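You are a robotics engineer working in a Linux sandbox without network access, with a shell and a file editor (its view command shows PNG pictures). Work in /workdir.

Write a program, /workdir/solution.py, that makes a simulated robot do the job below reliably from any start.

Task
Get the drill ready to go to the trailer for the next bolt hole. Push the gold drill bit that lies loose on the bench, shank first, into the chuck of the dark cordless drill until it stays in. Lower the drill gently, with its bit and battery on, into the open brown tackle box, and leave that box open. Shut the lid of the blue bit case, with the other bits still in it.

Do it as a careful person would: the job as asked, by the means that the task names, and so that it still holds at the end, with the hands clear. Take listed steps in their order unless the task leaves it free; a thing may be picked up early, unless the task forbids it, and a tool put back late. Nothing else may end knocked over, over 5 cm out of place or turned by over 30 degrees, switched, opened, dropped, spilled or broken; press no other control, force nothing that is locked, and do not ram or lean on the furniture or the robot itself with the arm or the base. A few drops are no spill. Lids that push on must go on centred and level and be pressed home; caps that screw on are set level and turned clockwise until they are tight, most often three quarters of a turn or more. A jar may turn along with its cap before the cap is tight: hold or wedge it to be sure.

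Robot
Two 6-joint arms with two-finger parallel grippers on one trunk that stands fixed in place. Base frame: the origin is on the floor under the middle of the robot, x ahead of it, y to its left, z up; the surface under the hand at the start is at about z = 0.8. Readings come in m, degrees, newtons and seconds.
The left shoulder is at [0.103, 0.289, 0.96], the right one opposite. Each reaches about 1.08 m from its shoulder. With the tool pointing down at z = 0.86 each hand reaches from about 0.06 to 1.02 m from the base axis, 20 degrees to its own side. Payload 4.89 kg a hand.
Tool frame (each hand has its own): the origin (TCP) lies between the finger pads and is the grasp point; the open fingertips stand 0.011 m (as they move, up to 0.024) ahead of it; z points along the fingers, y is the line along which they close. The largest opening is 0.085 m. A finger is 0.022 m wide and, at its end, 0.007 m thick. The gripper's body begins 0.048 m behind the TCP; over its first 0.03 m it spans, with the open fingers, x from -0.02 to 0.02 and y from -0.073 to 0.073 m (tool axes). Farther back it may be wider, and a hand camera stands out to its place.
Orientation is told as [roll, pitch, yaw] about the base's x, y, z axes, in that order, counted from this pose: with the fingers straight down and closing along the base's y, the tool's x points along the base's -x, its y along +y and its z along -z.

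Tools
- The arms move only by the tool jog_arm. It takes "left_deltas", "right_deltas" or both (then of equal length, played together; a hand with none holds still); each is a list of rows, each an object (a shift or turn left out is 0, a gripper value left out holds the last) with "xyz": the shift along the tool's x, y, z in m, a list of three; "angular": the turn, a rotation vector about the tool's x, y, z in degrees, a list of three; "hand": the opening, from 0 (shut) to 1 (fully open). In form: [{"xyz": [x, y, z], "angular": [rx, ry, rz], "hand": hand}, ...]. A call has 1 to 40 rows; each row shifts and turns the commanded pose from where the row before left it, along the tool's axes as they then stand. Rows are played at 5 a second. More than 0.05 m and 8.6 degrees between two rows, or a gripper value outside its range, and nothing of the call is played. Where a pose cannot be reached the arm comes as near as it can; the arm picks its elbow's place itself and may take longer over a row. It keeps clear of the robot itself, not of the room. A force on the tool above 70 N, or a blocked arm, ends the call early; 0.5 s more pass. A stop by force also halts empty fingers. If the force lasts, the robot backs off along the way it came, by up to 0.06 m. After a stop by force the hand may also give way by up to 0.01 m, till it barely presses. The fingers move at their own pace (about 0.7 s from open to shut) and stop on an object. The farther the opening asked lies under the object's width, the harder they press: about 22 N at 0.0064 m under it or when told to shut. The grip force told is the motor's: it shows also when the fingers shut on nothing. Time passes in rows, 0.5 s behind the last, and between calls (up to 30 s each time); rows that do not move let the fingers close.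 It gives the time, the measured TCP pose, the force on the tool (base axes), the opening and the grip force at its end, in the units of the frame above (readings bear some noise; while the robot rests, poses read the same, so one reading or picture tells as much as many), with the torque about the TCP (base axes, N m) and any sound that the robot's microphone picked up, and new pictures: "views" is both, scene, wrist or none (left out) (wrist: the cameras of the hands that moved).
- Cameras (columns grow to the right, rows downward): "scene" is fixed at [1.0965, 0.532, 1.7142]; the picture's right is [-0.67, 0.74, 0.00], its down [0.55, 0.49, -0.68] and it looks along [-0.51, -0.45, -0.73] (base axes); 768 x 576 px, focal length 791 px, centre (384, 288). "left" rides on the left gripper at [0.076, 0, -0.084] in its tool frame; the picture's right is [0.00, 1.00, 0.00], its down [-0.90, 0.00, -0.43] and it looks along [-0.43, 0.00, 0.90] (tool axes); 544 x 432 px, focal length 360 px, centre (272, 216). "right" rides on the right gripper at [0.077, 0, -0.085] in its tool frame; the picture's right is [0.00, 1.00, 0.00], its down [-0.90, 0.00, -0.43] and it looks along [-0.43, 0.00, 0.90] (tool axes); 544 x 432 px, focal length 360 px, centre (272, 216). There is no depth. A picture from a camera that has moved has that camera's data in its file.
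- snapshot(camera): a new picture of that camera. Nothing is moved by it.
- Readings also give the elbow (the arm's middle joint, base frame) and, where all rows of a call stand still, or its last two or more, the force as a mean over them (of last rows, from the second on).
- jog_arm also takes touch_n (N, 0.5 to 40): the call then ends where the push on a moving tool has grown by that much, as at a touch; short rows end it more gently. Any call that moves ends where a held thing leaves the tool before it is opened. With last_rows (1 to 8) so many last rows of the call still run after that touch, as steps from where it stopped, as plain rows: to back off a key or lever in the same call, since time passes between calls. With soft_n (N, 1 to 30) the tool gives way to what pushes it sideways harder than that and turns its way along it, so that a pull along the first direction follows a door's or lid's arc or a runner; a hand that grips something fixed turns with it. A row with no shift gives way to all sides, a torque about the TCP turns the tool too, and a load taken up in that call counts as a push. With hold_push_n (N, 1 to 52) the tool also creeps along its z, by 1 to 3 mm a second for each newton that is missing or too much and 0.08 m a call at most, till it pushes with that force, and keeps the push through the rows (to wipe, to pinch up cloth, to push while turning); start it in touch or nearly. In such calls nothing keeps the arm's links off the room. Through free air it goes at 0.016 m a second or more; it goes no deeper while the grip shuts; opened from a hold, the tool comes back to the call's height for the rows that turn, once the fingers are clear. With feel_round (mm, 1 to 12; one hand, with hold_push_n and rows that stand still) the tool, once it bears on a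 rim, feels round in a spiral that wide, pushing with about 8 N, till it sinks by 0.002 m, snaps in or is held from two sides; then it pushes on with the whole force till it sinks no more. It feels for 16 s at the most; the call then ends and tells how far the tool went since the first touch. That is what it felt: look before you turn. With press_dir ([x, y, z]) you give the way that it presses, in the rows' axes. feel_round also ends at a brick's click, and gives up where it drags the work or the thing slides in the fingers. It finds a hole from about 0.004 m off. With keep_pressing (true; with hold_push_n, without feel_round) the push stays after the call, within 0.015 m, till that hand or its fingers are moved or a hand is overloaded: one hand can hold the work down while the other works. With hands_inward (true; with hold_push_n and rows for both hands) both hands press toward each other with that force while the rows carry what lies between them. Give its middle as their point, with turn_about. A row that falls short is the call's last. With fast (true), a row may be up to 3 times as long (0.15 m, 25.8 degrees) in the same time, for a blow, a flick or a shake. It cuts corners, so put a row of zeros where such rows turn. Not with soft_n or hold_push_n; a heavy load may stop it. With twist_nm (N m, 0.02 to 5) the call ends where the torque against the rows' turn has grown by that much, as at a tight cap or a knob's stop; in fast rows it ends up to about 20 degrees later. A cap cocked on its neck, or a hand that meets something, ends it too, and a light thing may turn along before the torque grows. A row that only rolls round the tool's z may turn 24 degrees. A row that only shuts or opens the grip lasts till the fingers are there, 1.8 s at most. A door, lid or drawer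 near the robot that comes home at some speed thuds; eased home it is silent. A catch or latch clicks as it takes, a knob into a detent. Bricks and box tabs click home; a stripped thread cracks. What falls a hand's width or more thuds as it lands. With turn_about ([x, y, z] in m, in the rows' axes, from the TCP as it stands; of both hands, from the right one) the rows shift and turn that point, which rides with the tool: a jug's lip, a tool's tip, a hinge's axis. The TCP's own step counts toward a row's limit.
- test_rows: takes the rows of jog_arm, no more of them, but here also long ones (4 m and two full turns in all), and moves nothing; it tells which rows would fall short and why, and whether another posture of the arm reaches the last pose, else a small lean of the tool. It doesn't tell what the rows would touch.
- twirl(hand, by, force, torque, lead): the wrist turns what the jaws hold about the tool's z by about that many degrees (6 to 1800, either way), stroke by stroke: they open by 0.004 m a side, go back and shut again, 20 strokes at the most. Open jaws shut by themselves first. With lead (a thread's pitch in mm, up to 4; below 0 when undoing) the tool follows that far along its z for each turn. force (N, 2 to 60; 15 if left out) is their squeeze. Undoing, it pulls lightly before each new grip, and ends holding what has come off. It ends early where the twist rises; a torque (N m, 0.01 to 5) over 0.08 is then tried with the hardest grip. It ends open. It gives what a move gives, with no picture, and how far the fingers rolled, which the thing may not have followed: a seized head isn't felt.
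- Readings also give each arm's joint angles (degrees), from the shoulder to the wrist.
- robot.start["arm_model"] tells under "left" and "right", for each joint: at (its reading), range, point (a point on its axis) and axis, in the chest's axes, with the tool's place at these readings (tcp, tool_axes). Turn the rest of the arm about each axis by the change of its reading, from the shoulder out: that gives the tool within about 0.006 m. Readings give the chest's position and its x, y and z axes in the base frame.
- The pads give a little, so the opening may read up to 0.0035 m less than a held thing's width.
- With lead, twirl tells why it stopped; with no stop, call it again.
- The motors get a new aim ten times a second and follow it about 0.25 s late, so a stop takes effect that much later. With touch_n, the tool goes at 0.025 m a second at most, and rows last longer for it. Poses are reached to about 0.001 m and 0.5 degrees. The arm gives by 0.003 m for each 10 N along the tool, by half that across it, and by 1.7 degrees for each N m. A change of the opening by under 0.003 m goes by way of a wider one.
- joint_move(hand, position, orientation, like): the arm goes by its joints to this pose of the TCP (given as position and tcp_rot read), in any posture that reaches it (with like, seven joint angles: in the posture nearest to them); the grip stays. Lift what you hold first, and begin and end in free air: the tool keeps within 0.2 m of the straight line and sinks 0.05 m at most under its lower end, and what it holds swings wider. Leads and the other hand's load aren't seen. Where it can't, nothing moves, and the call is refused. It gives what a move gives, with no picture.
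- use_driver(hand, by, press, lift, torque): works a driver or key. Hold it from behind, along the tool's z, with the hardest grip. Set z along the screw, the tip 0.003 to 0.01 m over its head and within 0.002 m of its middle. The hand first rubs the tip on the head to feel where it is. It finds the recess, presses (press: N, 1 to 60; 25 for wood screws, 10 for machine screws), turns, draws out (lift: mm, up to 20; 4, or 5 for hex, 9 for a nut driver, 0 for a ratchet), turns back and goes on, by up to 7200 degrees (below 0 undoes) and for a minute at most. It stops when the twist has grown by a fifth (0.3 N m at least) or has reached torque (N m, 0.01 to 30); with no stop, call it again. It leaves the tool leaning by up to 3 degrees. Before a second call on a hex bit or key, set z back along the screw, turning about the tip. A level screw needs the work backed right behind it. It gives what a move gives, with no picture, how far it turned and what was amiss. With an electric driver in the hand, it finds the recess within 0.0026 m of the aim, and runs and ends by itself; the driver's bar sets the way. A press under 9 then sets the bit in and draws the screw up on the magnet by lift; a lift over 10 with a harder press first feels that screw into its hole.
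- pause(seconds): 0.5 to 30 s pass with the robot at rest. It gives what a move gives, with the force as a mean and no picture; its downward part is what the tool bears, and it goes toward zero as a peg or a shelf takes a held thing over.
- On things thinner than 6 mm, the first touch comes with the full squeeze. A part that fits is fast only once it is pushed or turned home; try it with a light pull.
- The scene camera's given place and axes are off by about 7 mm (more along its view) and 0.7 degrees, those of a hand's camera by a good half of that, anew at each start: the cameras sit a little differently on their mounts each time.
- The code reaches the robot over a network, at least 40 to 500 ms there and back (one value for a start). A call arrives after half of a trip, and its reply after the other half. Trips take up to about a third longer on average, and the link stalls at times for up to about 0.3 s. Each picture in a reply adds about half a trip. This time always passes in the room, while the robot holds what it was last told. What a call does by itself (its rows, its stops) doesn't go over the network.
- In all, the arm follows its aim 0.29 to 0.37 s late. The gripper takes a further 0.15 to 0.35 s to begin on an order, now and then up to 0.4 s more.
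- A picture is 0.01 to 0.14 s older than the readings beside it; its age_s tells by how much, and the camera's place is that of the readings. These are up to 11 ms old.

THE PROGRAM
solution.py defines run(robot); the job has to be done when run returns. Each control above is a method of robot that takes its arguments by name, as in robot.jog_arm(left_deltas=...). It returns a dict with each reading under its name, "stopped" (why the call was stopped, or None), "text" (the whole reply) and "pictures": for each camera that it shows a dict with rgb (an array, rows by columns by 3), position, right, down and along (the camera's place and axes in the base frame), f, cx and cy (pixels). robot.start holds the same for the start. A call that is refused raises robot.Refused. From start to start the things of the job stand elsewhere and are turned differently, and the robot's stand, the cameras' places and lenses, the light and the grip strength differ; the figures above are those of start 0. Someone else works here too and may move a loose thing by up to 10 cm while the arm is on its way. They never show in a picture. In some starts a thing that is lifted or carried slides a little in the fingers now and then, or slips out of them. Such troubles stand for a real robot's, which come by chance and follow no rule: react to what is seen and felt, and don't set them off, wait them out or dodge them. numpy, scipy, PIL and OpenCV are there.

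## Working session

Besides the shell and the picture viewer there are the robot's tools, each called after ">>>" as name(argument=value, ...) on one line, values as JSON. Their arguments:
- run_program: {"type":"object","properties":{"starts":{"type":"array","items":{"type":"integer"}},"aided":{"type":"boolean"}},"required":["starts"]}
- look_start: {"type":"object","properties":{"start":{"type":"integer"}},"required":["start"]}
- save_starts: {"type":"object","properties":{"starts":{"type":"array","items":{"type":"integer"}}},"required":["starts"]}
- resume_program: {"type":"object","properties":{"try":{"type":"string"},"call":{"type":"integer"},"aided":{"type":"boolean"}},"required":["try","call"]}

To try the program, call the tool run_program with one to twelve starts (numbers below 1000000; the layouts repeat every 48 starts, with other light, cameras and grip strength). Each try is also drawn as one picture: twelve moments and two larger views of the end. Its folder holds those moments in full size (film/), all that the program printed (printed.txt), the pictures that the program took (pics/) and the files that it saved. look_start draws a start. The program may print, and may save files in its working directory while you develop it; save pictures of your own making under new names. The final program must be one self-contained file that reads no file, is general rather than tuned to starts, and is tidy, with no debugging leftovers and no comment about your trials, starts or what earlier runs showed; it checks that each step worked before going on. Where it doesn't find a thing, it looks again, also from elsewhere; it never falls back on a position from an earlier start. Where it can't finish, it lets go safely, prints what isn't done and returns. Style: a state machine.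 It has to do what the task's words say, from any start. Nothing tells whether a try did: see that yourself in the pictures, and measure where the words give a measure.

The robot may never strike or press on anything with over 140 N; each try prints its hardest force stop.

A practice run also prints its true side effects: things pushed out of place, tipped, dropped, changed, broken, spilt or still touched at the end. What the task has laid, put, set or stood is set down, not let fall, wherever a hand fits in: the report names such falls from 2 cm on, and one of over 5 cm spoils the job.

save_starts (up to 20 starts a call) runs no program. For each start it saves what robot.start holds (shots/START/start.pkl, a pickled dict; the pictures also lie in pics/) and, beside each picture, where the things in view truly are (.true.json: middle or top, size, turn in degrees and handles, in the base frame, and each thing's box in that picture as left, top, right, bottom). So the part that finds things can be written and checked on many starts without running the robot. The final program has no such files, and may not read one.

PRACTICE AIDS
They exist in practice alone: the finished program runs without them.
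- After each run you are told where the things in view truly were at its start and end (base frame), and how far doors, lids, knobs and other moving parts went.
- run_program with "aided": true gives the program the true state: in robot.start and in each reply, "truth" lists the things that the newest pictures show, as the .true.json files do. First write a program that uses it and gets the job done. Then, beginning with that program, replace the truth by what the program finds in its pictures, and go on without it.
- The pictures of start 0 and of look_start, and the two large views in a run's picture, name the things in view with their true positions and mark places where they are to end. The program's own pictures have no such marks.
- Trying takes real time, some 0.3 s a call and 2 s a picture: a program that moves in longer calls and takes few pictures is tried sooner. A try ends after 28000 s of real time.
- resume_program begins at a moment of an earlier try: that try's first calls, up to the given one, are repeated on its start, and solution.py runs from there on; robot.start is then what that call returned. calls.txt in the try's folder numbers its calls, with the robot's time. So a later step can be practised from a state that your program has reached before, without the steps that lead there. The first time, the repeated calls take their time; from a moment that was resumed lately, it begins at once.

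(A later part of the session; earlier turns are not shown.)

>>> run_program(starts=[40,41,42,43,44,45], aided=true)

```text
start 40: the program ran to its end; ended at 1446 s after 689 calls; force stops 0; side effects: none; picture: runs/038_start40/film.png
truly, at the start (base frame, m): drill chuck middle [0.529, 0.03, 0.948], turned to -0.0 degrees (shut 0.0, open 360.0); black cordless drill middle [0.555, 0.007, 0.86], turned 49.0 degrees; tackle box top [0.9, -0.12, 0.804], turned 56.0 degrees; blue bit case lid middle [0.737, 0.281, 0.888], turned to 112.0 degrees (shut 0.0, open 112.0); drill clutch ring middle [0.52, 0.038, 0.913], turned to 0.0 degrees (shut 0.0, open 120.0); drill trigger middle [0.554, 0.008, 0.886], slid to -0.0 (shut 0.0, open 0.008); drill battery middle [0.65, -0.076, 0.864], turned 49.0 degrees; drill direction switch middle [0.54, 0.027, 0.873], slid to 0.005 (shut -0.005, open 0.005); large drill bit middle [0.505, -0.081, 0.805], turned -135.0 degrees; brown tackle box middle [0.902, -0.116, 0.895], turned 56.0 degrees
truly, at the end (base frame, m): drill chuck middle [1.004, -0.127, 0.952], turned to -0.5 degrees (shut 0.0, open 360.0); black cordless drill middle [0.97, -0.125, 0.864], turned -94.0 degrees; blue bit case lid middle [0.815, 0.203, 0.826], turned to -0.0 degrees (shut 0.0, open 112.0)
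truly, parts that move: drill chuck turns from 0 (shut) to 360 (open) degrees: -0 at the start, -0.5 to -0 on the way, -0.5 at the end; blue bit case lid turns from 0 (shut) to 112 (open) degrees: 112 at the start, -0 to 112 on the way, -0 at the end; drill clutch ring turns from 0 (shut) to 120 (open) degrees: 0 at the start, 0 to 0 on the way, 0 at the end; drill trigger slides from 0 (shut) to 8 (open) mm: -0 at the start, -0 to -0 on the way, -0 at the end; drill direction switch slides from -5 (shut) to 5 (open) mm: 5 at the start, 5 to 5 on the way, 5 at the end; drill speed switch slides from 0 (shut) to 10 (open) mm: 0 at the start, 0 to 0 on the way, 0 at the end; tackle box lid turns from 0 (shut) to 98 (open) degrees: 98 at the start, 89.1 to 98 on the way, 91.3 at the end; blue bit case latch slides from 0 (shut) to 22 (open) mm: 0 at the start, 0 to 0 on the way, 0 at the end
ed in row 6 (right hand): the held thing left the tool; the commanded pose i / Setback: stopped in row 14 (left hand): the held thing left the tool; the commanded pose i / Setback: stopped in row 3 (right hand): the force on the tool changed by as much as was as / Setback: stopped in row 4 (right hand): the force on the tool changed by as much as was as / Setback: the case is no longer where it was / The job is done. / calls 689 setbacks 7 t 1446

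start 41: the program ran to its end; ended at 1389 s after 589 calls; force stops 0; side effects: none; picture: runs/038_start41/film.png
truly, at the start (base frame, m): drill chuck middle [0.754, 0.095, 0.948], turned to -0.0 degrees (shut 0.0, open 360.0); black cordless drill middle [0.72, 0.098, 0.86], turned -96.0 degrees; tackle box top [0.92, -0.134, 0.804], turned 41.0 degrees; blue bit case lid middle [0.702, 0.387, 0.888], turned to 112.0 degrees (shut 0.0, open 112.0); drill battery middle [0.594, 0.111, 0.864], turned -96.0 degrees; drill trigger middle [0.72, 0.098, 0.886], slid to -0.0 (shut 0.0, open 0.008); drill clutch ring middle [0.766, 0.094, 0.913], turned to 0.0 degrees (shut 0.0, open 120.0); drill direction switch middle [0.743, 0.091, 0.873], slid to 0.005 (shut -0.005, open 0.005); thickest drill bit middle [0.736, 0.274, 0.809], turned -135.0 degrees; large drill bit middle [0.47, 0.025, 0.805], turned -135.0 degrees; thick drill bit middle [0.759, 0.29, 0.808], turned -135.0 degrees; blue bit case middle [0.776, 0.313, 0.811], turned -135.0 degrees; medium drill bit middle [0.785, 0.304, 0.807], turned -135.0 degrees; blue bit case latch middle [0.809, 0.226, 0.818], slid to 0.0 (shut 0.0, open 0.022); thin drill bit middle [0.807, 0.321, 0.806], turned -135.0 degrees
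truly, at the end (base frame, m): drill chuck middle [0.993, -0.148, 0.952], turned to -0.0 degrees (shut 0.0, open 360.0); black cordless drill middle [0.96, -0.14, 0.864], turned -102.0 degrees; tackle box top [0.92, -0.134, 0.804], turned 41.0 degrees; blue bit case lid middle [0.78, 0.309, 0.826], turned to -0.0 degrees (shut 0.0, open 112.0)
truly, parts that move: drill chuck turns from 0 (shut) to 360 (open) degrees: -0 at the start, -0.2 to 0.2 on the way, -0 at the end; blue bit case lid turns from 0 (shut) to 112 (open) degrees: 112 at the start, -0 to 112 on the way, -0 at the end; drill trigger slides from 0 (shut) to 8 (open) mm: -0 at the start, -0 to -0 on the way, -0 at the end; drill clutch ring turns from 0 (shut) to 120 (open) degrees: 0 at the start, 0 to 0 on the way, 0 at the end; drill direction switch slides from -5 (shut) to 5 (open) mm: 5 at the start, 5 to 5 on the way, 5 at the end; blue bit case latch slides from 0 (shut) to 22 (open) mm: 0 at the start, 0 to 0 on the way, 0 at the end; tackle box lid turns from 0 (shut) to 98 (open) degrees: 98 at the start, 98 to 98 on the way, 98 at the end; drill speed switch slides from 0 (shut) to 10 (open) mm: 0 at the start, 0 to 0 on the way, 0 at the end
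Setback: the drill is no longer where it was / Setback: the bit is no longer where it was / Setback: stopped in row 10 (left hand): the held thing left the tool; the commanded pose i / Setback: the drill is no longer where it was / Setback: the box is no longer where it was / Setback: the case is no longer where it was / The job is done. / calls 589 setbacks 6 t 1389

start 42: the program ran to its end; ended at 1307 s after 611 calls; force stops 0; side effects: none; picture: runs/038_start42/film.png
truly, at the start (base frame, m): drill chuck middle [0.49, 0.103, 0.948], turned to -0.0 degrees (shut 0.0, open 360.0); black cordless drill middle [0.461, 0.084, 0.86], turned -58.0 degrees; tackle box top [0.778, -0.202, 0.804], turned -140.0 degrees; blue bit case lid middle [0.702, 0.316, 0.888], turned to 112.0 degrees (shut 0.0, open 112.0); tackle box lid middle [0.669, -0.293, 1.136], turned to 98.0 degrees (shut 0.0, open 98.0); drill clutch ring middle [0.5, 0.109, 0.913], turned to 0.0 degrees (shut 0.0, open 120.0); thickest drill bit middle [0.736, 0.203, 0.809], turned -135.0 degrees; thick drill bit middle [0.759, 0.219, 0.808], turned -135.0 degrees; blue bit case middle [0.776, 0.243, 0.811], turned -135.0 degrees; medium drill bit middle [0.785, 0.233, 0.807], turned -135.0 degrees; thin drill bit middle [0.807, 0.251, 0.806], turned -135.0 degrees; thinnest drill bit middle [0.83, 0.267, 0.806], turned -135.0 degrees; drill direction switch middle [0.484, 0.093, 0.873], slid to 0.005 (shut -0.005, open 0.005); drill battery middle [0.354, 0.017, 0.864], turned -58.0 degrees; drill trigger middle [0.462, 0.085, 0.886], slid to -0.0 (shut 0.0, open 0.008); large drill bit middle [0.47, -0.045, 0.805], turned -135.0 degrees
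truly, at the end (base frame, m): drill chuck middle [0.776, -0.281, 0.952], turned to 0.0 degrees (shut 0.0, open 360.0); black cordless drill middle [0.776, -0.247, 0.864], turned 179.0 degrees; tackle box top [0.778, -0.202, 0.804], turned -140.0 degrees; blue bit case lid middle [0.78, 0.238, 0.826], turned to -0.0 degrees (shut 0.0, open 112.0)
truly, parts that move: drill chuck turns from 0 (shut) to 360 (open) degrees: -0 at the start, -0 to 0.4 on the way, 0 at the end; blue bit case lid turns from 0 (shut) to 112 (open) degrees: 112 at the start, -0 to 112 on the way, -0 at the end; tackle box lid turns from 0 (shut) to 98 (open) degrees: 98 at the start, 98 to 98 on the way, 98 at the end; drill clutch ring turns from 0 (shut) to 120 (open) degrees: 0 at the start, 0 to 0 on the way, 0 at the end; drill direction switch slides from -5 (shut) to 5 (open) mm: 5 at the start, 5 to 5 on the way, 5 at the end; drill trigger slides from 0 (shut) to 8 (open) mm: -0 at the start, -0 to -0 on the way, -0 at the end; blue bit case latch slides from 0 (shut) to 22 (open) mm: 0 at the start, 0 to 0 on the way, 0 at the end; drill speed switch slides from 0 (shut) to 10 (open) mm: 0 at the start, 0 to 0 on the way, 0 at the end
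Setback: the drill is no longer where it was / Setback: the bit is no longer where it was / Setback: the drill is no longer where it was / Setback: the box is no longer where it was / Setback: the case is no longer where it was / The job is done. / calls 611 setbacks 5 t 1306

start 43: the program ran to its end; ended at 1401 s after 584 calls; force stops 0; side effects: tackle box was pushed out of place; tackle box lid was changed; picture: runs/038_start43/film.png
truly, at the start (base frame, m): drill chuck middle [0.544, 0.128, 0.948], turned to -0.0 degrees (shut 0.0, open 360.0); black cordless drill middle [0.51, 0.131, 0.86], turned -94.0 degrees; blue bit case lid middle [0.702, 0.387, 0.888], turned to 112.0 degrees (shut 0.0, open 112.0); tackle box lid middle [0.711, 0.108, 1.136], turned to 98.0 degrees (shut 0.0, open 98.0); drill clutch ring middle [0.556, 0.127, 0.913], turned to 0.0 degrees (shut 0.0, open 120.0); drill trigger middle [0.51, 0.131, 0.886], slid to -0.0 (shut 0.0, open 0.008); drill direction switch middle [0.534, 0.124, 0.873], slid to 0.005 (shut -0.005, open 0.005); drill speed switch middle [0.601, 0.124, 0.891], slid to 0.0 (shut 0.0, open 0.01); drill battery middle [0.383, 0.141, 0.864], turned -94.0 degrees; brown tackle box middle [0.819, 0.023, 0.895], turned 142.0 degrees; large drill bit middle [0.47, 0.025, 0.805], turned -135.0 degrees
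truly, at the end (base frame, m): drill chuck middle [0.878, 0.062, 1.153], turned to -0.2 degrees (shut 0.0, open 360.0); black cordless drill middle [0.85, 0.042, 1.065], turned -54.0 degrees; blue bit case lid middle [0.699, 0.395, 0.888], turned to 112.0 degrees (shut 0.0, open 112.0); drill trigger middle [0.85, 0.042, 1.091], slid to -0.0 (shut 0.0, open 0.008); large drill bit middle [0.861, 0.05, 1.215], turned 22.0 degrees; drill clutch ring middle [0.887, 0.069, 1.118], turned to 0.0 degrees (shut 0.0, open 120.0); drill direction switch middle [0.873, 0.052, 1.078], slid to 0.005 (shut -0.005, open 0.005); drill battery middle [0.747, -0.032, 1.069], turned -54.0 degrees; tackle box lid middle [0.766, 0.036, 0.999], turned to -0.0 degrees (shut 0.0, open 98.0); brown tackle box middle [0.763, 0.041, 0.895], turned 124.0 degrees; blue bit case latch middle [0.803, 0.232, 0.818], slid to 0.0 (shut 0.0, open 0.022); thickest drill bit middle [0.731, 0.281, 0.809], turned -136.0 degrees; thick drill bit middle [0.755, 0.297, 0.808], turned -136.0 degrees; medium drill bit middle [0.78, 0.311, 0.807], turned -136.0 degrees
truly, parts that move: drill chuck turns from 0 (shut) to 360 (open) degrees: -0 at the start, -0.5 to 0.1 on the way, -0.2 at the end; blue bit case lid turns from 0 (shut) to 112 (open) degrees: 112 at the start, 112 to 112 on the way, 112 at the end; tackle box lid turns from 0 (shut) to 98 (open) degrees: 98 at the start, -0 to 98 on the way, -0 at the end; drill clutch ring turns from 0 (shut) to 120 (open) degrees: 0 at the start, 0 to 0 on the way, 0 at the end; drill trigger slides from 0 (shut) to 8 (open) mm: -0 at the start, -0 to -0 on the way, -0 at the end; drill direction switch slides from -5 (shut) to 5 (open) mm: 5 at the start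, 5 to 5 on the way, 5 at the end; drill speed switch slides from 0 (shut) to 10 (open) mm: 0 at the start, 0 to 0 on the way, 0 at the end; blue bit case latch slides from 0 (shut) to 22 (open) mm: 0.1 at the start, 0 to 0.1 on the way, 0 at the end
t hand / Setback: no way for the right hand / Setback: stopped in row 3 (right hand): the force on the tool changed by as much as was as / Setback: no way for the right hand / Setback: no way for the right hand / Setback: no way for the right hand / Setback: no way for the right hand / Setback: no way for the right hand / Setback: no way for the right hand / Not done: lower the drill into the box; shut the bit case. / calls 584 setbacks 19 t 1401

start 44: the program ran to its end; ended at 1157 s after 389 calls; force stops 0; side effects: none; picture: runs/038_start44/film.png
truly, at the start (base frame, m): drill chuck middle [0.574, -0.061, 0.948], turned to 0.0 degrees (shut 0.0, open 360.0); black cordless drill middle [0.544, -0.076, 0.86], turned -63.0 degrees; blue bit case lid middle [0.702, 0.246, 0.888], turned to 112.0 degrees (shut 0.0, open 112.0); tackle box lid middle [0.749, -0.123, 1.136], turned to 98.0 degrees (shut 0.0, open 98.0); drill clutch ring middle [0.585, -0.055, 0.913], turned to 0.0 degrees (shut 0.0, open 120.0); drill trigger middle [0.545, -0.076, 0.886], slid to -0.0 (shut 0.0, open 0.008); drill battery middle [0.431, -0.134, 0.864], turned -63.0 degrees; drill direction switch middle [0.568, -0.07, 0.873], slid to 0.005 (shut -0.005, open 0.005); drill speed switch middle [0.625, -0.035, 0.891], slid to 0.0 (shut 0.0, open 0.01); large drill bit middle [0.442, -0.102, 0.805], turned 26.0 degrees; brown tackle box middle [0.837, -0.229, 0.895], turned 130.0 degrees; thickest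 drill bit middle [0.736, 0.132, 0.809], turned -135.0 degrees
truly, at the end (base frame, m): drill chuck middle [0.574, -0.061, 0.948], turned to 0.0 degrees (shut 0.0, open 360.0); black cordless drill middle [0.544, -0.076, 0.86], turned -63.0 degrees; blue bit case lid middle [0.702, 0.246, 0.888], turned to 112.0 degrees (shut 0.0, open 112.0)
truly, parts that move: drill chuck turns from 0 (shut) to 360 (open) degrees: 0 at the start, 0 to 0 on the way, 0 at the end; blue bit case lid turns from 0 (shut) to 112 (open) degrees: 112 at the start, 112 to 112 on the way, 112 at the end; tackle box lid turns from 0 (shut) to 98 (open) degrees: 98 at the start, 98 to 98 on the way, 98 at the end; drill clutch ring turns from 0 (shut) to 120 (open) degrees: 0 at the start, 0 to 0 on the way, 0 at the end; drill trigger slides from 0 (shut) to 8 (open) mm: -0 at the start, -0 to -0 on the way, -0 at the end; drill direction switch slides from -5 (shut) to 5 (open) mm: 5 at the start, 5 to 5 on the way, 5 at the end; drill speed switch slides from 0 (shut) to 10 (open) mm: 0 at the start, 0 to 0 on the way, 0 at the end
Setback: no way to go on was found / Setback: no way to go on was found / Setback: no way to go on was found / Setback: no way to go on was found / Setback: no way to go on was found / Setback: no way to go on was found / Setback: no way to go on was found / Setback: no way to go on was found / Setback: no way to go on was found / Not done: put the bit into the chuck; lower the drill into the box; shut the bit case. / calls 389 setbacks 14 t 1157

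start 45: the program ran to its end; ended at 1245 s after 588 calls; force stops 0; side effects: none; picture: runs/038_start45/film.png
truly, at the start (base frame, m): drill chuck middle [0.575, 0.173, 0.948], turned to -0.0 degrees (shut 0.0, open 360.0); black cordless drill middle [0.541, 0.179, 0.86], turned -100.0 degrees; tackle box top [0.828, -0.066, 0.804], turned -133.0 degrees; blue bit case lid middle [0.702, 0.387, 0.888], turned to 112.0 degrees (shut 0.0, open 112.0); tackle box lid middle [0.732, -0.17, 1.136], turned to 98.0 degrees (shut 0.0, open 98.0); drill clutch ring middle [0.587, 0.171, 0.913], turned to 0.0 degrees (shut 0.0, open 120.0); drill speed switch middle [0.631, 0.163, 0.891], slid to 0.0 (shut 0.0, open 0.01); drill direction switch middle [0.564, 0.169, 0.873], slid to 0.005 (shut -0.005, open 0.005); thickest drill bit middle [0.736, 0.274, 0.809], turned -135.0 degrees; thick drill bit middle [0.759, 0.29, 0.808], turned -135.0 degrees; blue bit case middle [0.776, 0.313, 0.811], turned -135.0 degrees; medium drill bit middle [0.785, 0.304, 0.807], turned -135.0 degrees; thin drill bit middle [0.807, 0.321, 0.806], turned -135.0 degrees; thinnest drill bit middle [0.83, 0.338, 0.806], turned -135.0 degrees; drill battery middle [0.416, 0.2, 0.864], turned -100.0 degrees; blue bit case latch middle [0.809, 0.226, 0.818], slid to 0.0 (shut 0.0, open 0.022)
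truly, at the end (base frame, m): drill chuck middle [0.902, -0.064, 0.952], turned to -0.2 degrees (shut 0.0, open 360.0); black cordless drill middle [0.868, -0.063, 0.864], turned -91.0 degrees; blue bit case lid middle [0.78, 0.309, 0.826], turned to -0.0 degrees (shut 0.0, open 112.0)
truly, parts that move: drill chuck turns from 0 (shut) to 360 (open) degrees: -0 at the start, -0.2 to -0 on the way, -0.2 at the end; blue bit case lid turns from 0 (shut) to 112 (open) degrees: 112 at the start, -0 to 112 on the way, -0 at the end; tackle box lid turns from 0 (shut) to 98 (open) degrees: 98 at the start, 98 to 98 on the way, 98 at the end; drill clutch ring turns from 0 (shut) to 120 (open) degrees: 0 at the start, 0 to 0 on the way, 0 at the end; drill speed switch slides from 0 (shut) to 10 (open) mm: 0 at the start, 0 to 0 on the way, 0 at the end; drill direction switch slides from -5 (shut) to 5 (open) mm: 5 at the start, 5 to 5 on the way, 5 at the end; blue bit case latch slides from 0 (shut) to 22 (open) mm: 0 at the start, 0 to 0 on the way, -0 at the end; drill trigger slides from 0 (shut) to 8 (open) mm: -0 at the start, -0 to -0 on the way, -0 at the end
Setback: the drill is no longer where it was / Setback: the bit is no longer where it was / Setback: the drill is no longer where it was / Setback: the box is no longer where it was / Setback: the right hand fell short / Setback: the case is no longer where it was / The job is done. / calls 588 setbacks 6 t 1245
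```

```bash
cd /workdir && for s in 40 43; do echo "== $s"; grep -v "^      box\|# \|^       cpu" runs/038_start$s/log.txt | cut -c1-130 | tr '\n' ';' | sed 's/t=[0-9]* //g; s/stopped in row [0-9]* //g; s/the force on the tool changed by as much as was asked[^;]*;[^;]*;/TOUCH;/g; s/  */ /g' | cut -c1-3000; echo; done; echo; head -30 runs/038_start44/log.txt | cut -c1-200
```

```text
== 40
[0] get_ready;[4] survey; FAKE drill [-60.55 22.85 3.87];[32] decide;[33] take_drill;Setback: the drill is no longer where it was;[54] recover;[54] survey; FAKE bit [-20.98 -46.86 6.66];[83] decide;[84] pick_bit;Setback: the bit is no longer where it was;[104] recover;[104] survey;[132] decide;[132] pick_bit;[151] present_bit; [153] stop: (right hand): the held thing left the tool; the commanded pose is now the measured one; [153] heard: thud;Setback: (right hand): the held thing left the tool; the commanded pose is now the measured one;[153] recover;[154] survey;[182] decide;[182] pick_bit;[202] present_bit; [203] stop: (left hand): the held thing left the tool; the commanded pose is now the measured one; [203] heard: thud;Setback: (left hand): the held thing left the tool; the commanded pose is now the measured one;[203] recover;[204] survey;[234] decide;[234] pick_bit;[254] present_bit;[262] insert_bit; [277] stop: (left hand): TOUCH;[280] press_bit; [283] heard: snap;[284] try_bit;[292] survey; FAKE drill [-43.1 45.63 6.31];[320] decide;[321] take_drill; [327] stop: (right hand): TOUCH; [328] stop: (right hand): TOUCH;Setback: (right hand): TOUCH;[328] recover;[328] survey;[356] decide;[356] take_drill; FAKE box [ 90.66 -36.92 0. ];[373] carry_drill; [374] stop: (right hand): TOUCH; [377] TRUE MOVE brown tackle box [ 8. -5. 0.] 56.0 57.0; [378] TRUE MOVE brown tackle box [22. 1. 0.]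 57.0 51.0; [383] TRUE MOVE tackle box [30. -3. 0.] 56.0 51.0;[383] set_drill_down; [384] stop: (right hand): TOUCH; [385] stop: (right hand): TOUCH;Setback: (right hand): TOUCH;[385] recover;[388] survey;[401] decide;[402] carry_drill;[409] set_drill_down; [411] stop: (right hand): TOUCH;[420] survey;[447] decide;[449] take_drill;[466] carry_drill;[473] set_drill_down; [478] stop: (right hand): TOUCH;[489] survey; FAKE case [-31.86 44.8 0. 0. ];[538] decide;[539] shut_case;Setback: the case is no longer where it was;[570] recover;[570] survey;[619] decide;[621] shut_case; [636] heard: thud; [637] stop: (left hand): TOUCH;[640] survey;[688] decide;The job is done.;calls 689 setbacks 7 t 1446;

== 43
[0] get_ready;[4] survey; case [-1.65 0.66] lid 112.6/112.0 | drill0 [ 0.6 2.1 -0.7] [ 0.3 -0.3 0.1] | bit [-0.05 -1.04 -0.5 ] | sup 0.65 0.82 0.96; FAKE drill [40.1 17.71 -4.08];[32] decide; case [-1.65 0.66] lid 112.6/112.0 | drill0 [-20.1 38.7 -13.2] [ 0.3 -1.6 -3.8] | bit [-0.05 -1.04 -0.5 ] | sup 0.65 0.82 0;[33] pick_bit;Setback: the drill is no longer where it was;[54] recover; case [-1.65 0.66] lid 112.6/112.0 | drill0 [-1.4 1.8 -0.6] [ 0.3 -0.2 0.4] | bit [-0.01 1.7 -0.5 ] | sup 0.65 0.82 0.96;[54] survey; case [-1.65 0.66] lid 112.6/112.0 | drill0 [-1.4 1.8 -0.6] [ 0.3 -0.2 0.4] | bit [-0.08 -0.57 -0.5 ] | sup 0.65 0.82 0.96; FAKE bit [ 21.2 -46.01 10.58];[83] decide; case [-1.65 0.66] lid 112.6/112.0 | drill0 [-1.4 1.8 -0.6] [ 0.3 -0.2 0.4] | bit [ 21.12 -46.58 -0.5 ] | sup 0.65 0.82 0;[83] pick_bit;Setback: the bit is no longer where it was;[105] recover; case [-1.65 0.66] lid 112.6/112.0 | drill0 [-1.4 1.8 -0.6] [ 0.3 -0.2 0.4] | bit [-1.88 2.55 -0.5 ] | sup 0.65 0.82 0.96;[105] survey; case [-1.65 0.66] lid 112.6/112.0 | drill0 [-1.4 1.8 -0.6] [ 0.3 -0.2 0.4] |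 bit [-0.24 -0.84 -0.5 ] | sup 0.65 0.82 0.96;[134] decide; case [-1.65 0.66] lid 112.6/112.0 | drill0 [-1.4 1.8 -0.6] [ 0.3 -0.2 0.4] | bit [-0.24 -0.84 -0.5 ] | sup 0.65 0.82 0.96;[135] pick_bit; case [-1.65 0.66] lid 112.6/112.0 | drill0 [-1.4 1.8 -0.6] [ 0.3 -0.2 0.4] | bit [-0.33 1.53 -0.5 ] | sup 0.65 0.82 0.96;[155] present_bit; case [-1.65 0.66] lid 112.6/112.0 | drill0 [-1.4 1.8 -0.6] [ 0.3 -0.2 0.4] | bit [0.08 0.12 1.2 ] | sup 0.65 0.82 0.96 0.;[166] insert_bit; [182] stop: (left hand): TOUCH; case [-1.65 0.66] lid 112.6/112.0 | drill0 [-1.3 0.9 -0.3] [0.2 0.4 0.5] | bit [-0.1 -0.53 1.73] | sup 0.65 0.82 0.96 0.;[185] press_bit; [187] heard: snap; case [-1.65 0.66] lid 112.6/112.0 | drill0 [-1.3 0.9 -0.3] [0.2 0.4 0.5] | bit [-0.01 0.17 1.1 ] | sup 0.65 0.82 0.96 0.;[188] try_bit; case [-1.65 0.66] lid 112.6/112.0 | drill0 [-0.4 1.9 -0.6] [ 0.3 -0.2 0. ] | sup 0.65 0.82 0.96 0.77 cpu 0;[195] survey; case [-1.65 0.66] lid 112.6/112.0 | drill0 [-0.4 1.9 -0.6] [ 0.3 -0.2 0. ] | sup 0.65 0.82 0.96 0.77 cpu 4; FAKE drill [-56.76 17.58 10. ];[226] decide; case [-1.65 0.66] lid 112.6/112.0 | drill0 [-13.9 -52.9 17.8] [0.2 3.1 9.5] | sup 0.65 0.82 0.96 0.77 cpu 2;[228] take_drill;Setback: the drill is no longer where it was;[249] recover; case [-1.65 0.66] lid 112.6/112.0 | drill0 [ 0.5 2.7 -0.9] [ 0.3 -0.2 -0.2] | sup 0.65 0.82 0.96 0.83 cpu 0;[249] survey; case [-1.65 0.66] lid 112.6/112.0 | drill0 [ 0.5 2.7 -0.9] [ 0.3 -0.2 -0.2] | sup 0.65 0.82 0.96 0.83 cpu 9;[279] decide; case [-1.65 0.66] lid 112.6/112.0 | drill0 [ 0.5 2.7 -0.9] [ 0.3 -0.2 -0.2] | sup 0.65 0.82 0.96 0.83 cpu 2;[281] take_drill; case [-1.65 0.66] lid 112.6/112.0 | drill0 [-0.3 4. -0.5] [ 0. 0.3 -0.1] | sup 0.65 0.82 0.96 0.84 cpu 2; FAKE box [77.73 14.71 0. ];[301] carry_drill; [303] heard: thud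;Setback: the box is no longer where it was;[319] recover; case [-1.65 0.66] lid 112.6/112.0 | drill0 [ -3.3


[0] t=0 get_ready
       cpu 0
[4] t=8 survey
      box [0.21 2.55] 0.3 | case [-0.41  1.96] lid 112.2/112.0 | drill0 [-0.1  4.  -1.4] [-0.1 -0.1 -0.2] | bit [424.85 651.14  -0.5 ] | sup 0.66 0.92 0.95 0.86 0.64 cpu 22
   FAKE drill [45.08  8.65  8.19]
[32] t=63 decide
Setback: no way to go on was found
[33] t=85 recover
      box [0.21 2.55] 0.3 | case [-0.41  1.96] lid 112.2/112.0 | drill0 [ 12.7  45.6 -15.7] [-0.1  2.5  7.6] | bit [424.85 651.14  -0.5 ] | sup 0.66 0.92 0.95 0.86 0.64 cpu 0
[33] t=85 survey
      box [0.21 2.55] 0.3 | case [-0.41  1.96] lid 112.2/112.0 | drill0 [-0.2  4.1 -1.4] [-0.1 -0.1 -0.1] | bit [426.44 653.09  -0.5 ] | sup 0.66 0.92 0.95 0.87 0.65 cpu 11
   FAKE bit [27.87 31.7   9.34]
[57] t=159 decide
Setback: no way to go on was found
[59] t=172 recover
      box [0.21 2.55] 0.3 | case [-0.41  1.96] lid 112.2/112.0 | drill0 [-0.2  4.1 -1.4] [-0.1 -0.1 -0.1] | bit [454.31 684.79  -0.5 ] | sup 0.66 0.92 0.95 0.87 0.65 cpu 0
[59] t=172 survey
      box [0.21 2.55] 0.3 | case [-0.41  1.96] lid 112.2/112.0 | drill0 [-0.2  4.1 -1.4] [-0.1 -0.1 -0.1] | bit [426.   652.66  -0.5 ] | sup 0.66 0.92 0.95 0.87 0.62 cpu 5
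[83] t=245 decide
Setback: no way to go on was found
[85] t=252 recover
      box [0.21 2.55] 0.3 | case [-0.41  1.96] lid 112.2/112.0 | drill0 [-0.2  4.1 -1.4] [-0.1 -0.1 -0.1] | bit [426.   652.66  -0.5 ] | sup 0.66 0.92 0.95 0.87 0.62 cpu 0
[85] t=252 survey
      box [0.21 2.55] 0.3 | case [-0.41  1.96] lid 112.2/112.0 | drill0 [-0.2  4.1 -1.4] [-0.1 -0.1 -0.1] | bit [426.7  653.29  -0.5 ] | sup 0.66 0.92 0.95 0.87 0.69 cpu 5
[109] t=319 decide
Setback: no way to go on was found
[111] t=326 recover
      box [0.21 2.55] 0.3 | case [-0.41  1.96] lid 112.2/112.0 | drill0 [-0.2  4.1 -1.4] [-0.1 -0.1 -0.1] | bit [426.7  653.29  -0.5 ] | sup 0.66 0.92 0.95 0.87 0.69 cpu 0
[111] t=326 survey
      box [0.21 2.55] 0.3 | case [-0.41  1.96] lid 112.2/112.0 | drill0 [-0.2  4.1 -1.4] [-0.1 -0.1 -0.1] | bit [426.55 653.08  -0.5 ] | sup 0.66 0.92 0.95 0.87 0.66 cpu 4
```

View /workdir/runs/038_start44/film.png

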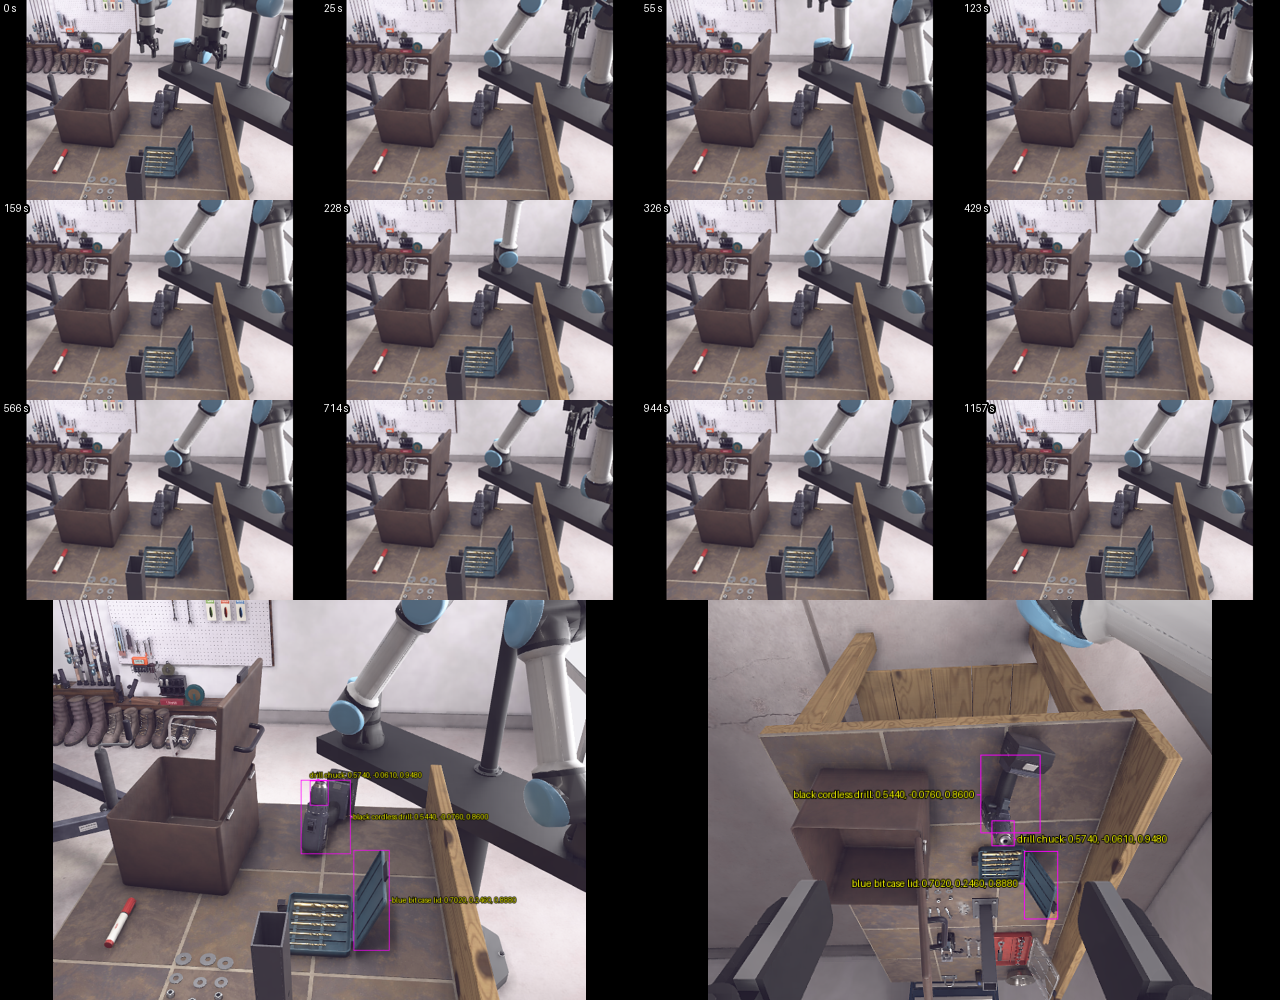

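```bash
cd /workdir && cat src/g_find.py
```

```text
# ======================================================================================
# Finding things: a coarse search by colour among voxels, then a fit of outlines to edges.
# ======================================================================================

WORK_CORNER, WORK_SIZE = np.array([0.10, -0.60]), np.array([1.15, 1.25])
WORKING_END = ((0.25, -0.45), (0.40, 0.45))
PLACE_STEPS = np.array([0.001, 0.001, 0.3, 0.5])


@dataclass(frozen=True)
class Thing:
    """A thing on the bench. `place` is (x, y, yaw), and for the case also its lid's angle;
    `rest` tells how it lies; `support` is the share of its outline that was seen."""

    kind: str
    place: tuple
    rest: int = 0
    support: float = 0.0

    @property
    def frame(self):
        return placed(self.place[:3]) @ RESTS.get(self.kind, [np.eye(4)])[self.rest]

    @property
    def hulls(self):
        own = case_hulls(self.place[3]) if self.kind == "case" else HULLS[self.kind]
        frame = self.frame
        return [apply(frame, hull) for hull in own]

    @property
    def blocks(self):
        return moved(case_blocks(self.place[3]) if self.kind == "case" else BLOCKS[self.kind], self.frame)


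RESTS = {"drill": DRILL_RESTS, "bit": BIT_RESTS}
HULLS = {"wood": BOARD_HULLS, "box": BOX_HULLS, "drill": DRILL_HULLS, "bit": [BIT_HULL]}
BLOCKS = {"wood": BENCH_BLOCKS, "box": BOX_BLOCKS, "drill": DRILL_BLOCKS + [DRILL_HANDLE], "bit": [BIT_BLOCK]}
FORMS = {"wood": [Thing("wood", (0, 0, 0))], "box": [Thing("box", (0, 0, 0))],
         "case": [Thing("case", (0, 0, 0, angle)) for angle in (112, 60, 0)],
         "drill": [Thing("drill", (0, 0, 0), rest) for rest in range(len(DRILL_RESTS))]}


def depth_in(hulls, points):
    """About how far points lie inside the union of hulls; below zero outside."""
    planes = [ConvexHull(hull).equations for hull in hulls]
    return np.max([-(points @ p[:, :3].T + p[:, 3]).max(axis=-1) for p in planes], axis=0)


def evidence(view, kind):
    """For each pixel, how much its colour speaks for and against a thing. Other things, which
    may stand in front of it, count for little."""
    shares, shown = view.shares, 1 - view.hidden
    bare = shares["floor"] + shares["bench"]
    return shares[kind] * shown, (bare + 0.3 * (1 - bare - shares[kind])) * shown


def candidates(kind, views, wood, cell=0.01):
    """The places, best first, where a thing's shape is best filled with its colour in all views;
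    once the bench is known, only those on its working end."""
    size = tuple(np.round(WORK_SIZE / cell).astype(int).tolist())
    top = max(hull[:, 2].max() for hull in FORMS[kind][0].hulls)
    levels = BENCH_Z + 0.01 + (top - BENCH_Z) * np.array([0, 0.1, 0.22, 0.36, 0.55, 0.8])
    volume = np.zeros((len(levels), 2) + size[::-1], np.float32)
    for view in views:
        images = [cv2.GaussianBlur(image * (view.descent > 0.1), (0, 0), 2) for image in evidence(view, kind)]
        for layer, z in zip(volume, levels):
            if view.frame[2, 3] > z + 0.03:
                layer += view.from_above(images, (*WORK_CORNER, z), cell, size)[0]
    volume = (volume[:, 0] + 0.03) / (volume[:, 0] + 2 * volume[:, 1] + 0.3)
    if wood is not None:
        cells = np.pad(WORK_CORNER + cell * np.indices(size).T, ((0, 0), (0, 0), (0, 1)))
        volume *= np.all(np.abs(apply(inverse(wood.frame), cells)[..., :2] - WORKING_END[0]) < WORKING_END[1], axis=-1)
    found = []
    for form in FORMS[kind]:
        reach = int(min(0.5, max(np.linalg.norm(hull[:, :2], axis=1).max() for hull in form.hulls)) / cell) + 5
        x, y = np.meshgrid(*[cell * np.arange(-reach, reach + 1)] * 2)
        depth = np.array([depth_in(form.hulls, np.dstack([x, y, np.full_like(x, z)])) for z in levels])
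        within = np.hypot(x, y) < cell * reach
        inside, around = within & (depth > -0.005), within & (depth < -0.012) & (depth > -0.04)
        kernels = (inside / inside.sum() - around / around.sum()).astype(np.float32)
        for yaw in np.arange(-180, 180, 7.5) if wood else np.arange(-90, 90, 3.0):
            spin = cv2.getRotationMatrix2D((reach, reach), -yaw, 1)
            scores = sum(cv2.filter2D(layer, -1, cv2.warpAffine(kernel, spin, x.shape), borderType=cv2.BORDER_CONSTANT)
                         for layer, kernel in zip(volume, kernels) if kernel.any())
            _, score, _, at = cv2.minMaxLoc(scores)
            found.append((score, replace(form, place=(*WORK_CORNER + cell * np.array(at), yaw, *form.place[3:]))))
    distinct = []
    for _, thing in sorted(found, key=lambda pair: -pair[0]):
        if not any(thing.rest == other.rest and thing.place[3:] == other.place[3:]
                   and np.all(np.less(gap(thing.frame, other.frame), (0.08, 25))) for other in distinct):
            distinct.append(thing)
    return distinct


def outline(view, hulls, others, spacing=5):
    """Even points on the visible outline of hulls: for each, the two corners that it lies between
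    (numbered through all hulls), its share of the way, and its outward normal in the picture."""
    points = np.vstack(hulls)
    pixels, ahead = view.project(points), apply(inverse(view.frame), points)[:, 2] > 0.03
    ends, shares, first = [np.zeros((0, 2), int)], [np.zeros(0)], 0
    for hull in hulls:
        own = first + np.nonzero(ahead[first:first + len(hull)])[0]
        ring = own[cv2.convexHull(pixels[own].astype(np.float32), returnPoints=False)[:, 0]] if len(own) > 2 else []
        for a, b in zip(ring, np.roll(ring, -1)):
            count = min(200, int(np.linalg.norm(pixels[a] - pixels[b]) / spacing + 0.6))
            ends.append(np.tile((a, b), (count, 1)))
            shares.append((np.arange(count) + 0.5) / max(count, 1))
        first += len(hull)
    ends, shares = np.vstack(ends), np.concatenate(shares)[:, None]
    spots = points[ends[:, 0]] * (1 - shares) + points[ends[:, 1]] * shares
    at = view.project(spots)
    normals = unit(pixels[ends[:, 1]] - pixels[ends[:, 0]])[:, ::-1] * (1, -1)
    keep = view.shows(at, 5) & (sample(view.mask(hulls), at + 2.5 * normals) == 0)
    keep &= sample(cv2.dilate(view.hidden, np.ones((7, 7), np.uint8)), at) == 0
    keep[keep] = ~blocked(view.frame[:3, 3], spots[keep], others)
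    return ends[keep], shares[keep], at[keep], normals[keep]


def blocked(eye, points, hulls):
    """Whether a hull stands between the eye and each point."""
    out = np.zeros(len(points), bool)
    for hull in hulls:
        planes = ConvexHull(hull).equations
        height, rate = planes[:, :3] @ eye + planes[:, 3], (points - eye) @ planes[:, :3].T + 1e-12
        enters = np.where(rate < 0, -height / rate, 0).max(axis=1, initial=0)
        out |= enters < np.where(rate > 0, -height / rate, 0.98).min(axis=1, initial=0.98)
    return out


def edges(view, share, pixels, normals, reach):
    """Along each normal, how far off a sharp edge with more of a surface inside than outside lies,
    and how plain it is, from 0 to 1."""
    steps = np.arange(-reach - 3, reach + 3.1, 0.5)
    spots = pixels[:, None] + steps[:, None] * normals[:, None]
    tint = np.stack([sample(view.tint[..., k], spots) for k in range(3)], axis=-1) * (1, 3, 3)
    sharp = np.linalg.norm(tint[:, 7:-5] - tint[:, 5:-7], axis=-1)
    own = sample(share, spots)
    drop = (own[:, :-12] + own[:, 2:-10] - own[:, 10:-2] - own[:, 12:]) / 2
    strength = sharp * np.maximum(drop + 0.1 * own[:, :-12], 0)
    nearness = 1 - 0.5 * (steps[6:-6] / reach) ** 2
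    return peak_of(strength * nearness, steps[6:-6]), np.minimum(strength.max(axis=1) / 0.03, 1)


def fit_outline(hulls_of, values, views, share_of, others=(), reaches=(14, 8, 4, 3), firmness=0.02):
    """Moves hulls, which `hulls_of` gives for values of about a millimetre's effect each, until
    their outline lies on the edges in the views. Gives the values and the share that lies on edges."""
    values, first = np.array(values, float), np.array(values, float)
    for reach in reaches:
        marks = []
        for view in views:
            ends, shares, pixels, normals = outline(view, hulls_of(values), others)
            off, plain = edges(view, share_of(view), pixels, normals, reach)
            marks.append((view, ends, shares, pixels + off[:, None] * normals, normals, plain))

        def offsets(trial):
            points = np.vstack(hulls_of(trial))
            return np.concatenate([np.sum((view.project(points[ends[:, 0]] * (1 - shares) + points[ends[:, 1]] * shares)
                                           - found) * normals, axis=1) for view, ends, shares, found, normals, _ in marks])

        off, plain = offsets(values), np.concatenate([mark[-1] for mark in marks])
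        if len(off) < 12:
            return values, 0.0
        slopes = np.column_stack([offsets(values + step) - off for step in np.eye(len(values))])
        change = np.zeros(len(values))
        for scale in np.linspace(reach, 0.25 * reach, 6):
            weighed = slopes.T * plain / (1 + ((off + slopes @ change) / scale) ** 2) ** 2
            change = -np.linalg.solve(weighed @ slopes + firmness * np.eye(len(values)),
                                      weighed @ off + firmness * (values - first))
        values = values + change
    return values, float(np.mean(plain * (np.abs(off + slopes @ change) < 2)))


def refined(thing, views, others, **options):
    steps = PLACE_STEPS[:len(thing.place)]
    values, support = fit_outline(lambda v: replace(thing, place=tuple(v * steps)).hulls, thing.place / steps,
                                  views, lambda view: view.shares[thing.kind], others, **options)
    return replace(thing, place=tuple(values * steps), support=support)


def find(kind, views, wood=None, others=(), hints=()):
    """The place of a thing whose outline best holds its colour and lies on edges in the views."""
    balances = [cv2.resize(np.subtract(*evidence(view, kind)), None, fx=0.25, fy=0.25, interpolation=cv2.INTER_AREA)
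                for view in views]

    def filling(thing):
        hulls = thing.hulls
        return sum(balance[view.mask(hulls, 4) > 0].sum() for view, balance in zip(views, balances))

    def best_filled(thing):
        best = (filling(thing), thing)
        for step in ((0.04, 0.04, 12), (0.02, 0.02, 6), (0.01, 0.01, 3)):
            moves = np.vstack([np.diag(step), -np.diag(step)])
            moves[:, :2] = moves[:, :2] @ placed(thing.place[:3])[:2, :2].T
            for _ in range(12):
                near = [replace(thing, place=(*(best[1].place[:3] + move), *thing.place[3:])) for move in moves]
                better = max([best] + [(filling(other), other) for other in near], key=lambda pair: pair[0])
                if better is best:
                    break
                best = better
        return best[1]

    rough = candidates(kind, views, wood)[:4]
    if kind in ("box", "wood"):
        rough = [best_filled(thing) for thing in rough]
    if kind == "box":
        x, y, yaw = max(rough, key=filling).place
        rough += [best_filled(Thing(kind, (x, y, yaw + quarter))) for quarter in (90, 180, 270)]
    options = [refined(thing, views, others) for thing in sorted(rough, key=filling)[-4:]] + list(hints)
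    return max(options, key=lambda thing: thing.support * max(filling(thing), 1))


def bare_bench(view, wood, hulls):
    """The pixels that show the bench top itself."""
    covered = cv2.dilate(view.mask(hulls + wood.hulls) | view.hidden, np.ones((7, 7), np.uint8))
    return view.mask([apply(wood.frame, BENCH_TOP)]) & (1 - covered)


def find_bit(views, wood, others, cell=0.002):
    """The place on the bench that looks most like a golden bar, and how much it stands out."""
    size = tuple(np.round(WORK_SIZE / cell).astype(int).tolist())
    total, weight = np.zeros((2,) + size[::-1], np.float32)
    for view in views:
        bare = (bare_bench(view, wood, others) * view.descent ** 3).astype(np.float32)
        (golden, valid), _ = view.from_above([view.shares["bit"], bare], (*WORK_CORNER, BENCH_Z + BIT_RADIUS), cell, size)
        around = cv2.GaussianBlur(golden * valid, (0, 0), 6) / (cv2.GaussianBlur(valid, (0, 0), 6) + 1e-6)
        valid /= (view.frame[2, 3] - BENCH_Z) ** 2
        total += (golden - around) * valid
        weight += valid
    golden = total / (weight + 0.05)
    x, y = np.meshgrid(*[cell * np.arange(-46, 47)] * 2)
    found = []
    for yaw in range(0, 180, 4):
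        along, across = np.abs(apply(turn(EZ, -yaw), np.dstack([x, y, 0 * x]))).transpose(2, 0, 1)[:2]
        bar = np.clip((BIT_RADIUS - across) / cell + 0.5, 0, 1)
        inside, beyond = bar * (along < BIT_LENGTH / 2), bar * (along > BIT_LENGTH / 2 + 0.004) * (along < 0.09)
        beside = (along < BIT_LENGTH / 2) * (across > 0.007) * (across < 0.013)
        kernel = inside / inside.sum() - 0.6 * beside / beside.sum() - 0.4 * beyond / beyond.sum()
        _, score, _, at = cv2.minMaxLoc(cv2.filter2D(golden, -1, kernel.astype(np.float32)))
        found.append((score, (*WORK_CORNER + cell * np.array(at), yaw)))
    score, place = max(found)
    return Thing("bit", place), score


def fluting(view, bit, start, end):
    """How much the brightness changes along a stretch of the bit: much on its flutes, little on its shank."""
    axis = apply(bit, np.linspace(start, end, 40)[:, None] * EZ)
    across = unit(np.cross(bit[:3, 2], axis[0] - view.frame[:3, 3]))
    pixels = view.project(axis + np.linspace(-0.6, 0.6, 5)[:, None, None] * BIT_RADIUS * across)
    seen = np.log(sample(grey(view.rgb, 0.5), pixels))
    return np.abs(seen[:, 4:] - seen[:, :-4]).mean()


def shank_first(bit, views, others):
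    """The bit, turned end for end if its flutes are seen where its shank should be."""
    lead = 0.0
    for sign, stretch in ((1, (0.078, 0.110)), (-1, (0.006, 0.038))):
        spots = apply(bit.frame, np.outer(np.linspace(*stretch, 5), EZ))
        seen = [fluting(view, bit.frame, *stretch) for view in views if in_sight(view, spots, others).all()]
        lead += sign * (np.mean(seen) if seen else 0.1)
    return bit if lead >= 0 else replace(bit, place=tuple(np.add(bit.place, (0, 0, 180))))


def in_sight(view, points, others):
    pixels = view.project(points)
    return view.shows(pixels) & (sample(view.hidden, pixels) == 0) & ~blocked(view.frame[:3, 3], points, others)


def bit_sign(drill, view, others):
    """How much more golden a view is where a bit would stand out of the chuck than beside that line;
    zero if the view does not show it from the side."""
    spots = apply(drill, np.outer(np.linspace(0.015, 0.085, 16), EZ))
    across = np.cross(unit(spots[8] - view.frame[:3, 3]), drill[:3, 2])
    spots = spots[in_sight(view, spots, others)]
    if len(spots) < 8 or np.linalg.norm(across) < 0.3:
        return 0.0
    lines = spots + np.linspace(-0.02, 0.02, 21)[:, None, None] * unit(across)
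    golden = sample(view.shares["bit"], view.project(lines)).mean(axis=1)
    return np.max(golden[5:-5] - np.maximum(golden[:-10], golden[10:]))


def hole_in(view, chuck):
    """Where in the plane of the chuck's mouth a view shows its black hole, and how plainly."""
    steps = np.arange(-24, 25) * 0.0005
    middles = np.array(list(itertools.product(steps, steps, [0.001])))
    image = np.log(grey(view.rgb, 0.6))
    disc, ring = (sample(image, view.project(apply(chuck, middles[:, None] + spindle((0, inner), (0, outer)))))
                  for inner, outer in ((0.0015, 0.0035), (0.0063, 0.008)))
    ring = np.minimum(ring, np.median(ring, axis=1, keepdims=True))
    contrast = ring.mean(axis=1) - ring.std(axis=1) / 2 - disc.mean(axis=1)
    return apply(chuck, middles[contrast.argmax()]), contrast.max()


def centred_on_hole(chuck, views):
    """The chuck's pose, shifted to where the lines of sight to its hole meet; None if no view shows it."""
    axis = chuck[:3, 2]
    weight, pull = 0.05 * np.eye(3) + 0.5 * np.outer(axis, axis), np.zeros(3)
    for view in views:
        hole, contrast = hole_in(view, chuck)
        ray = unit(hole - view.frame[:3, 3])
        if contrast > 0.25 and ray @ axis < -0.35:
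            across = np.eye(3) - np.outer(ray, ray)
            weight, pull = weight + across, pull + across @ (hole - chuck[:3, 3])
    return pose(np.linalg.solve(weight, pull)) @ chuck if pull.any() else None
```

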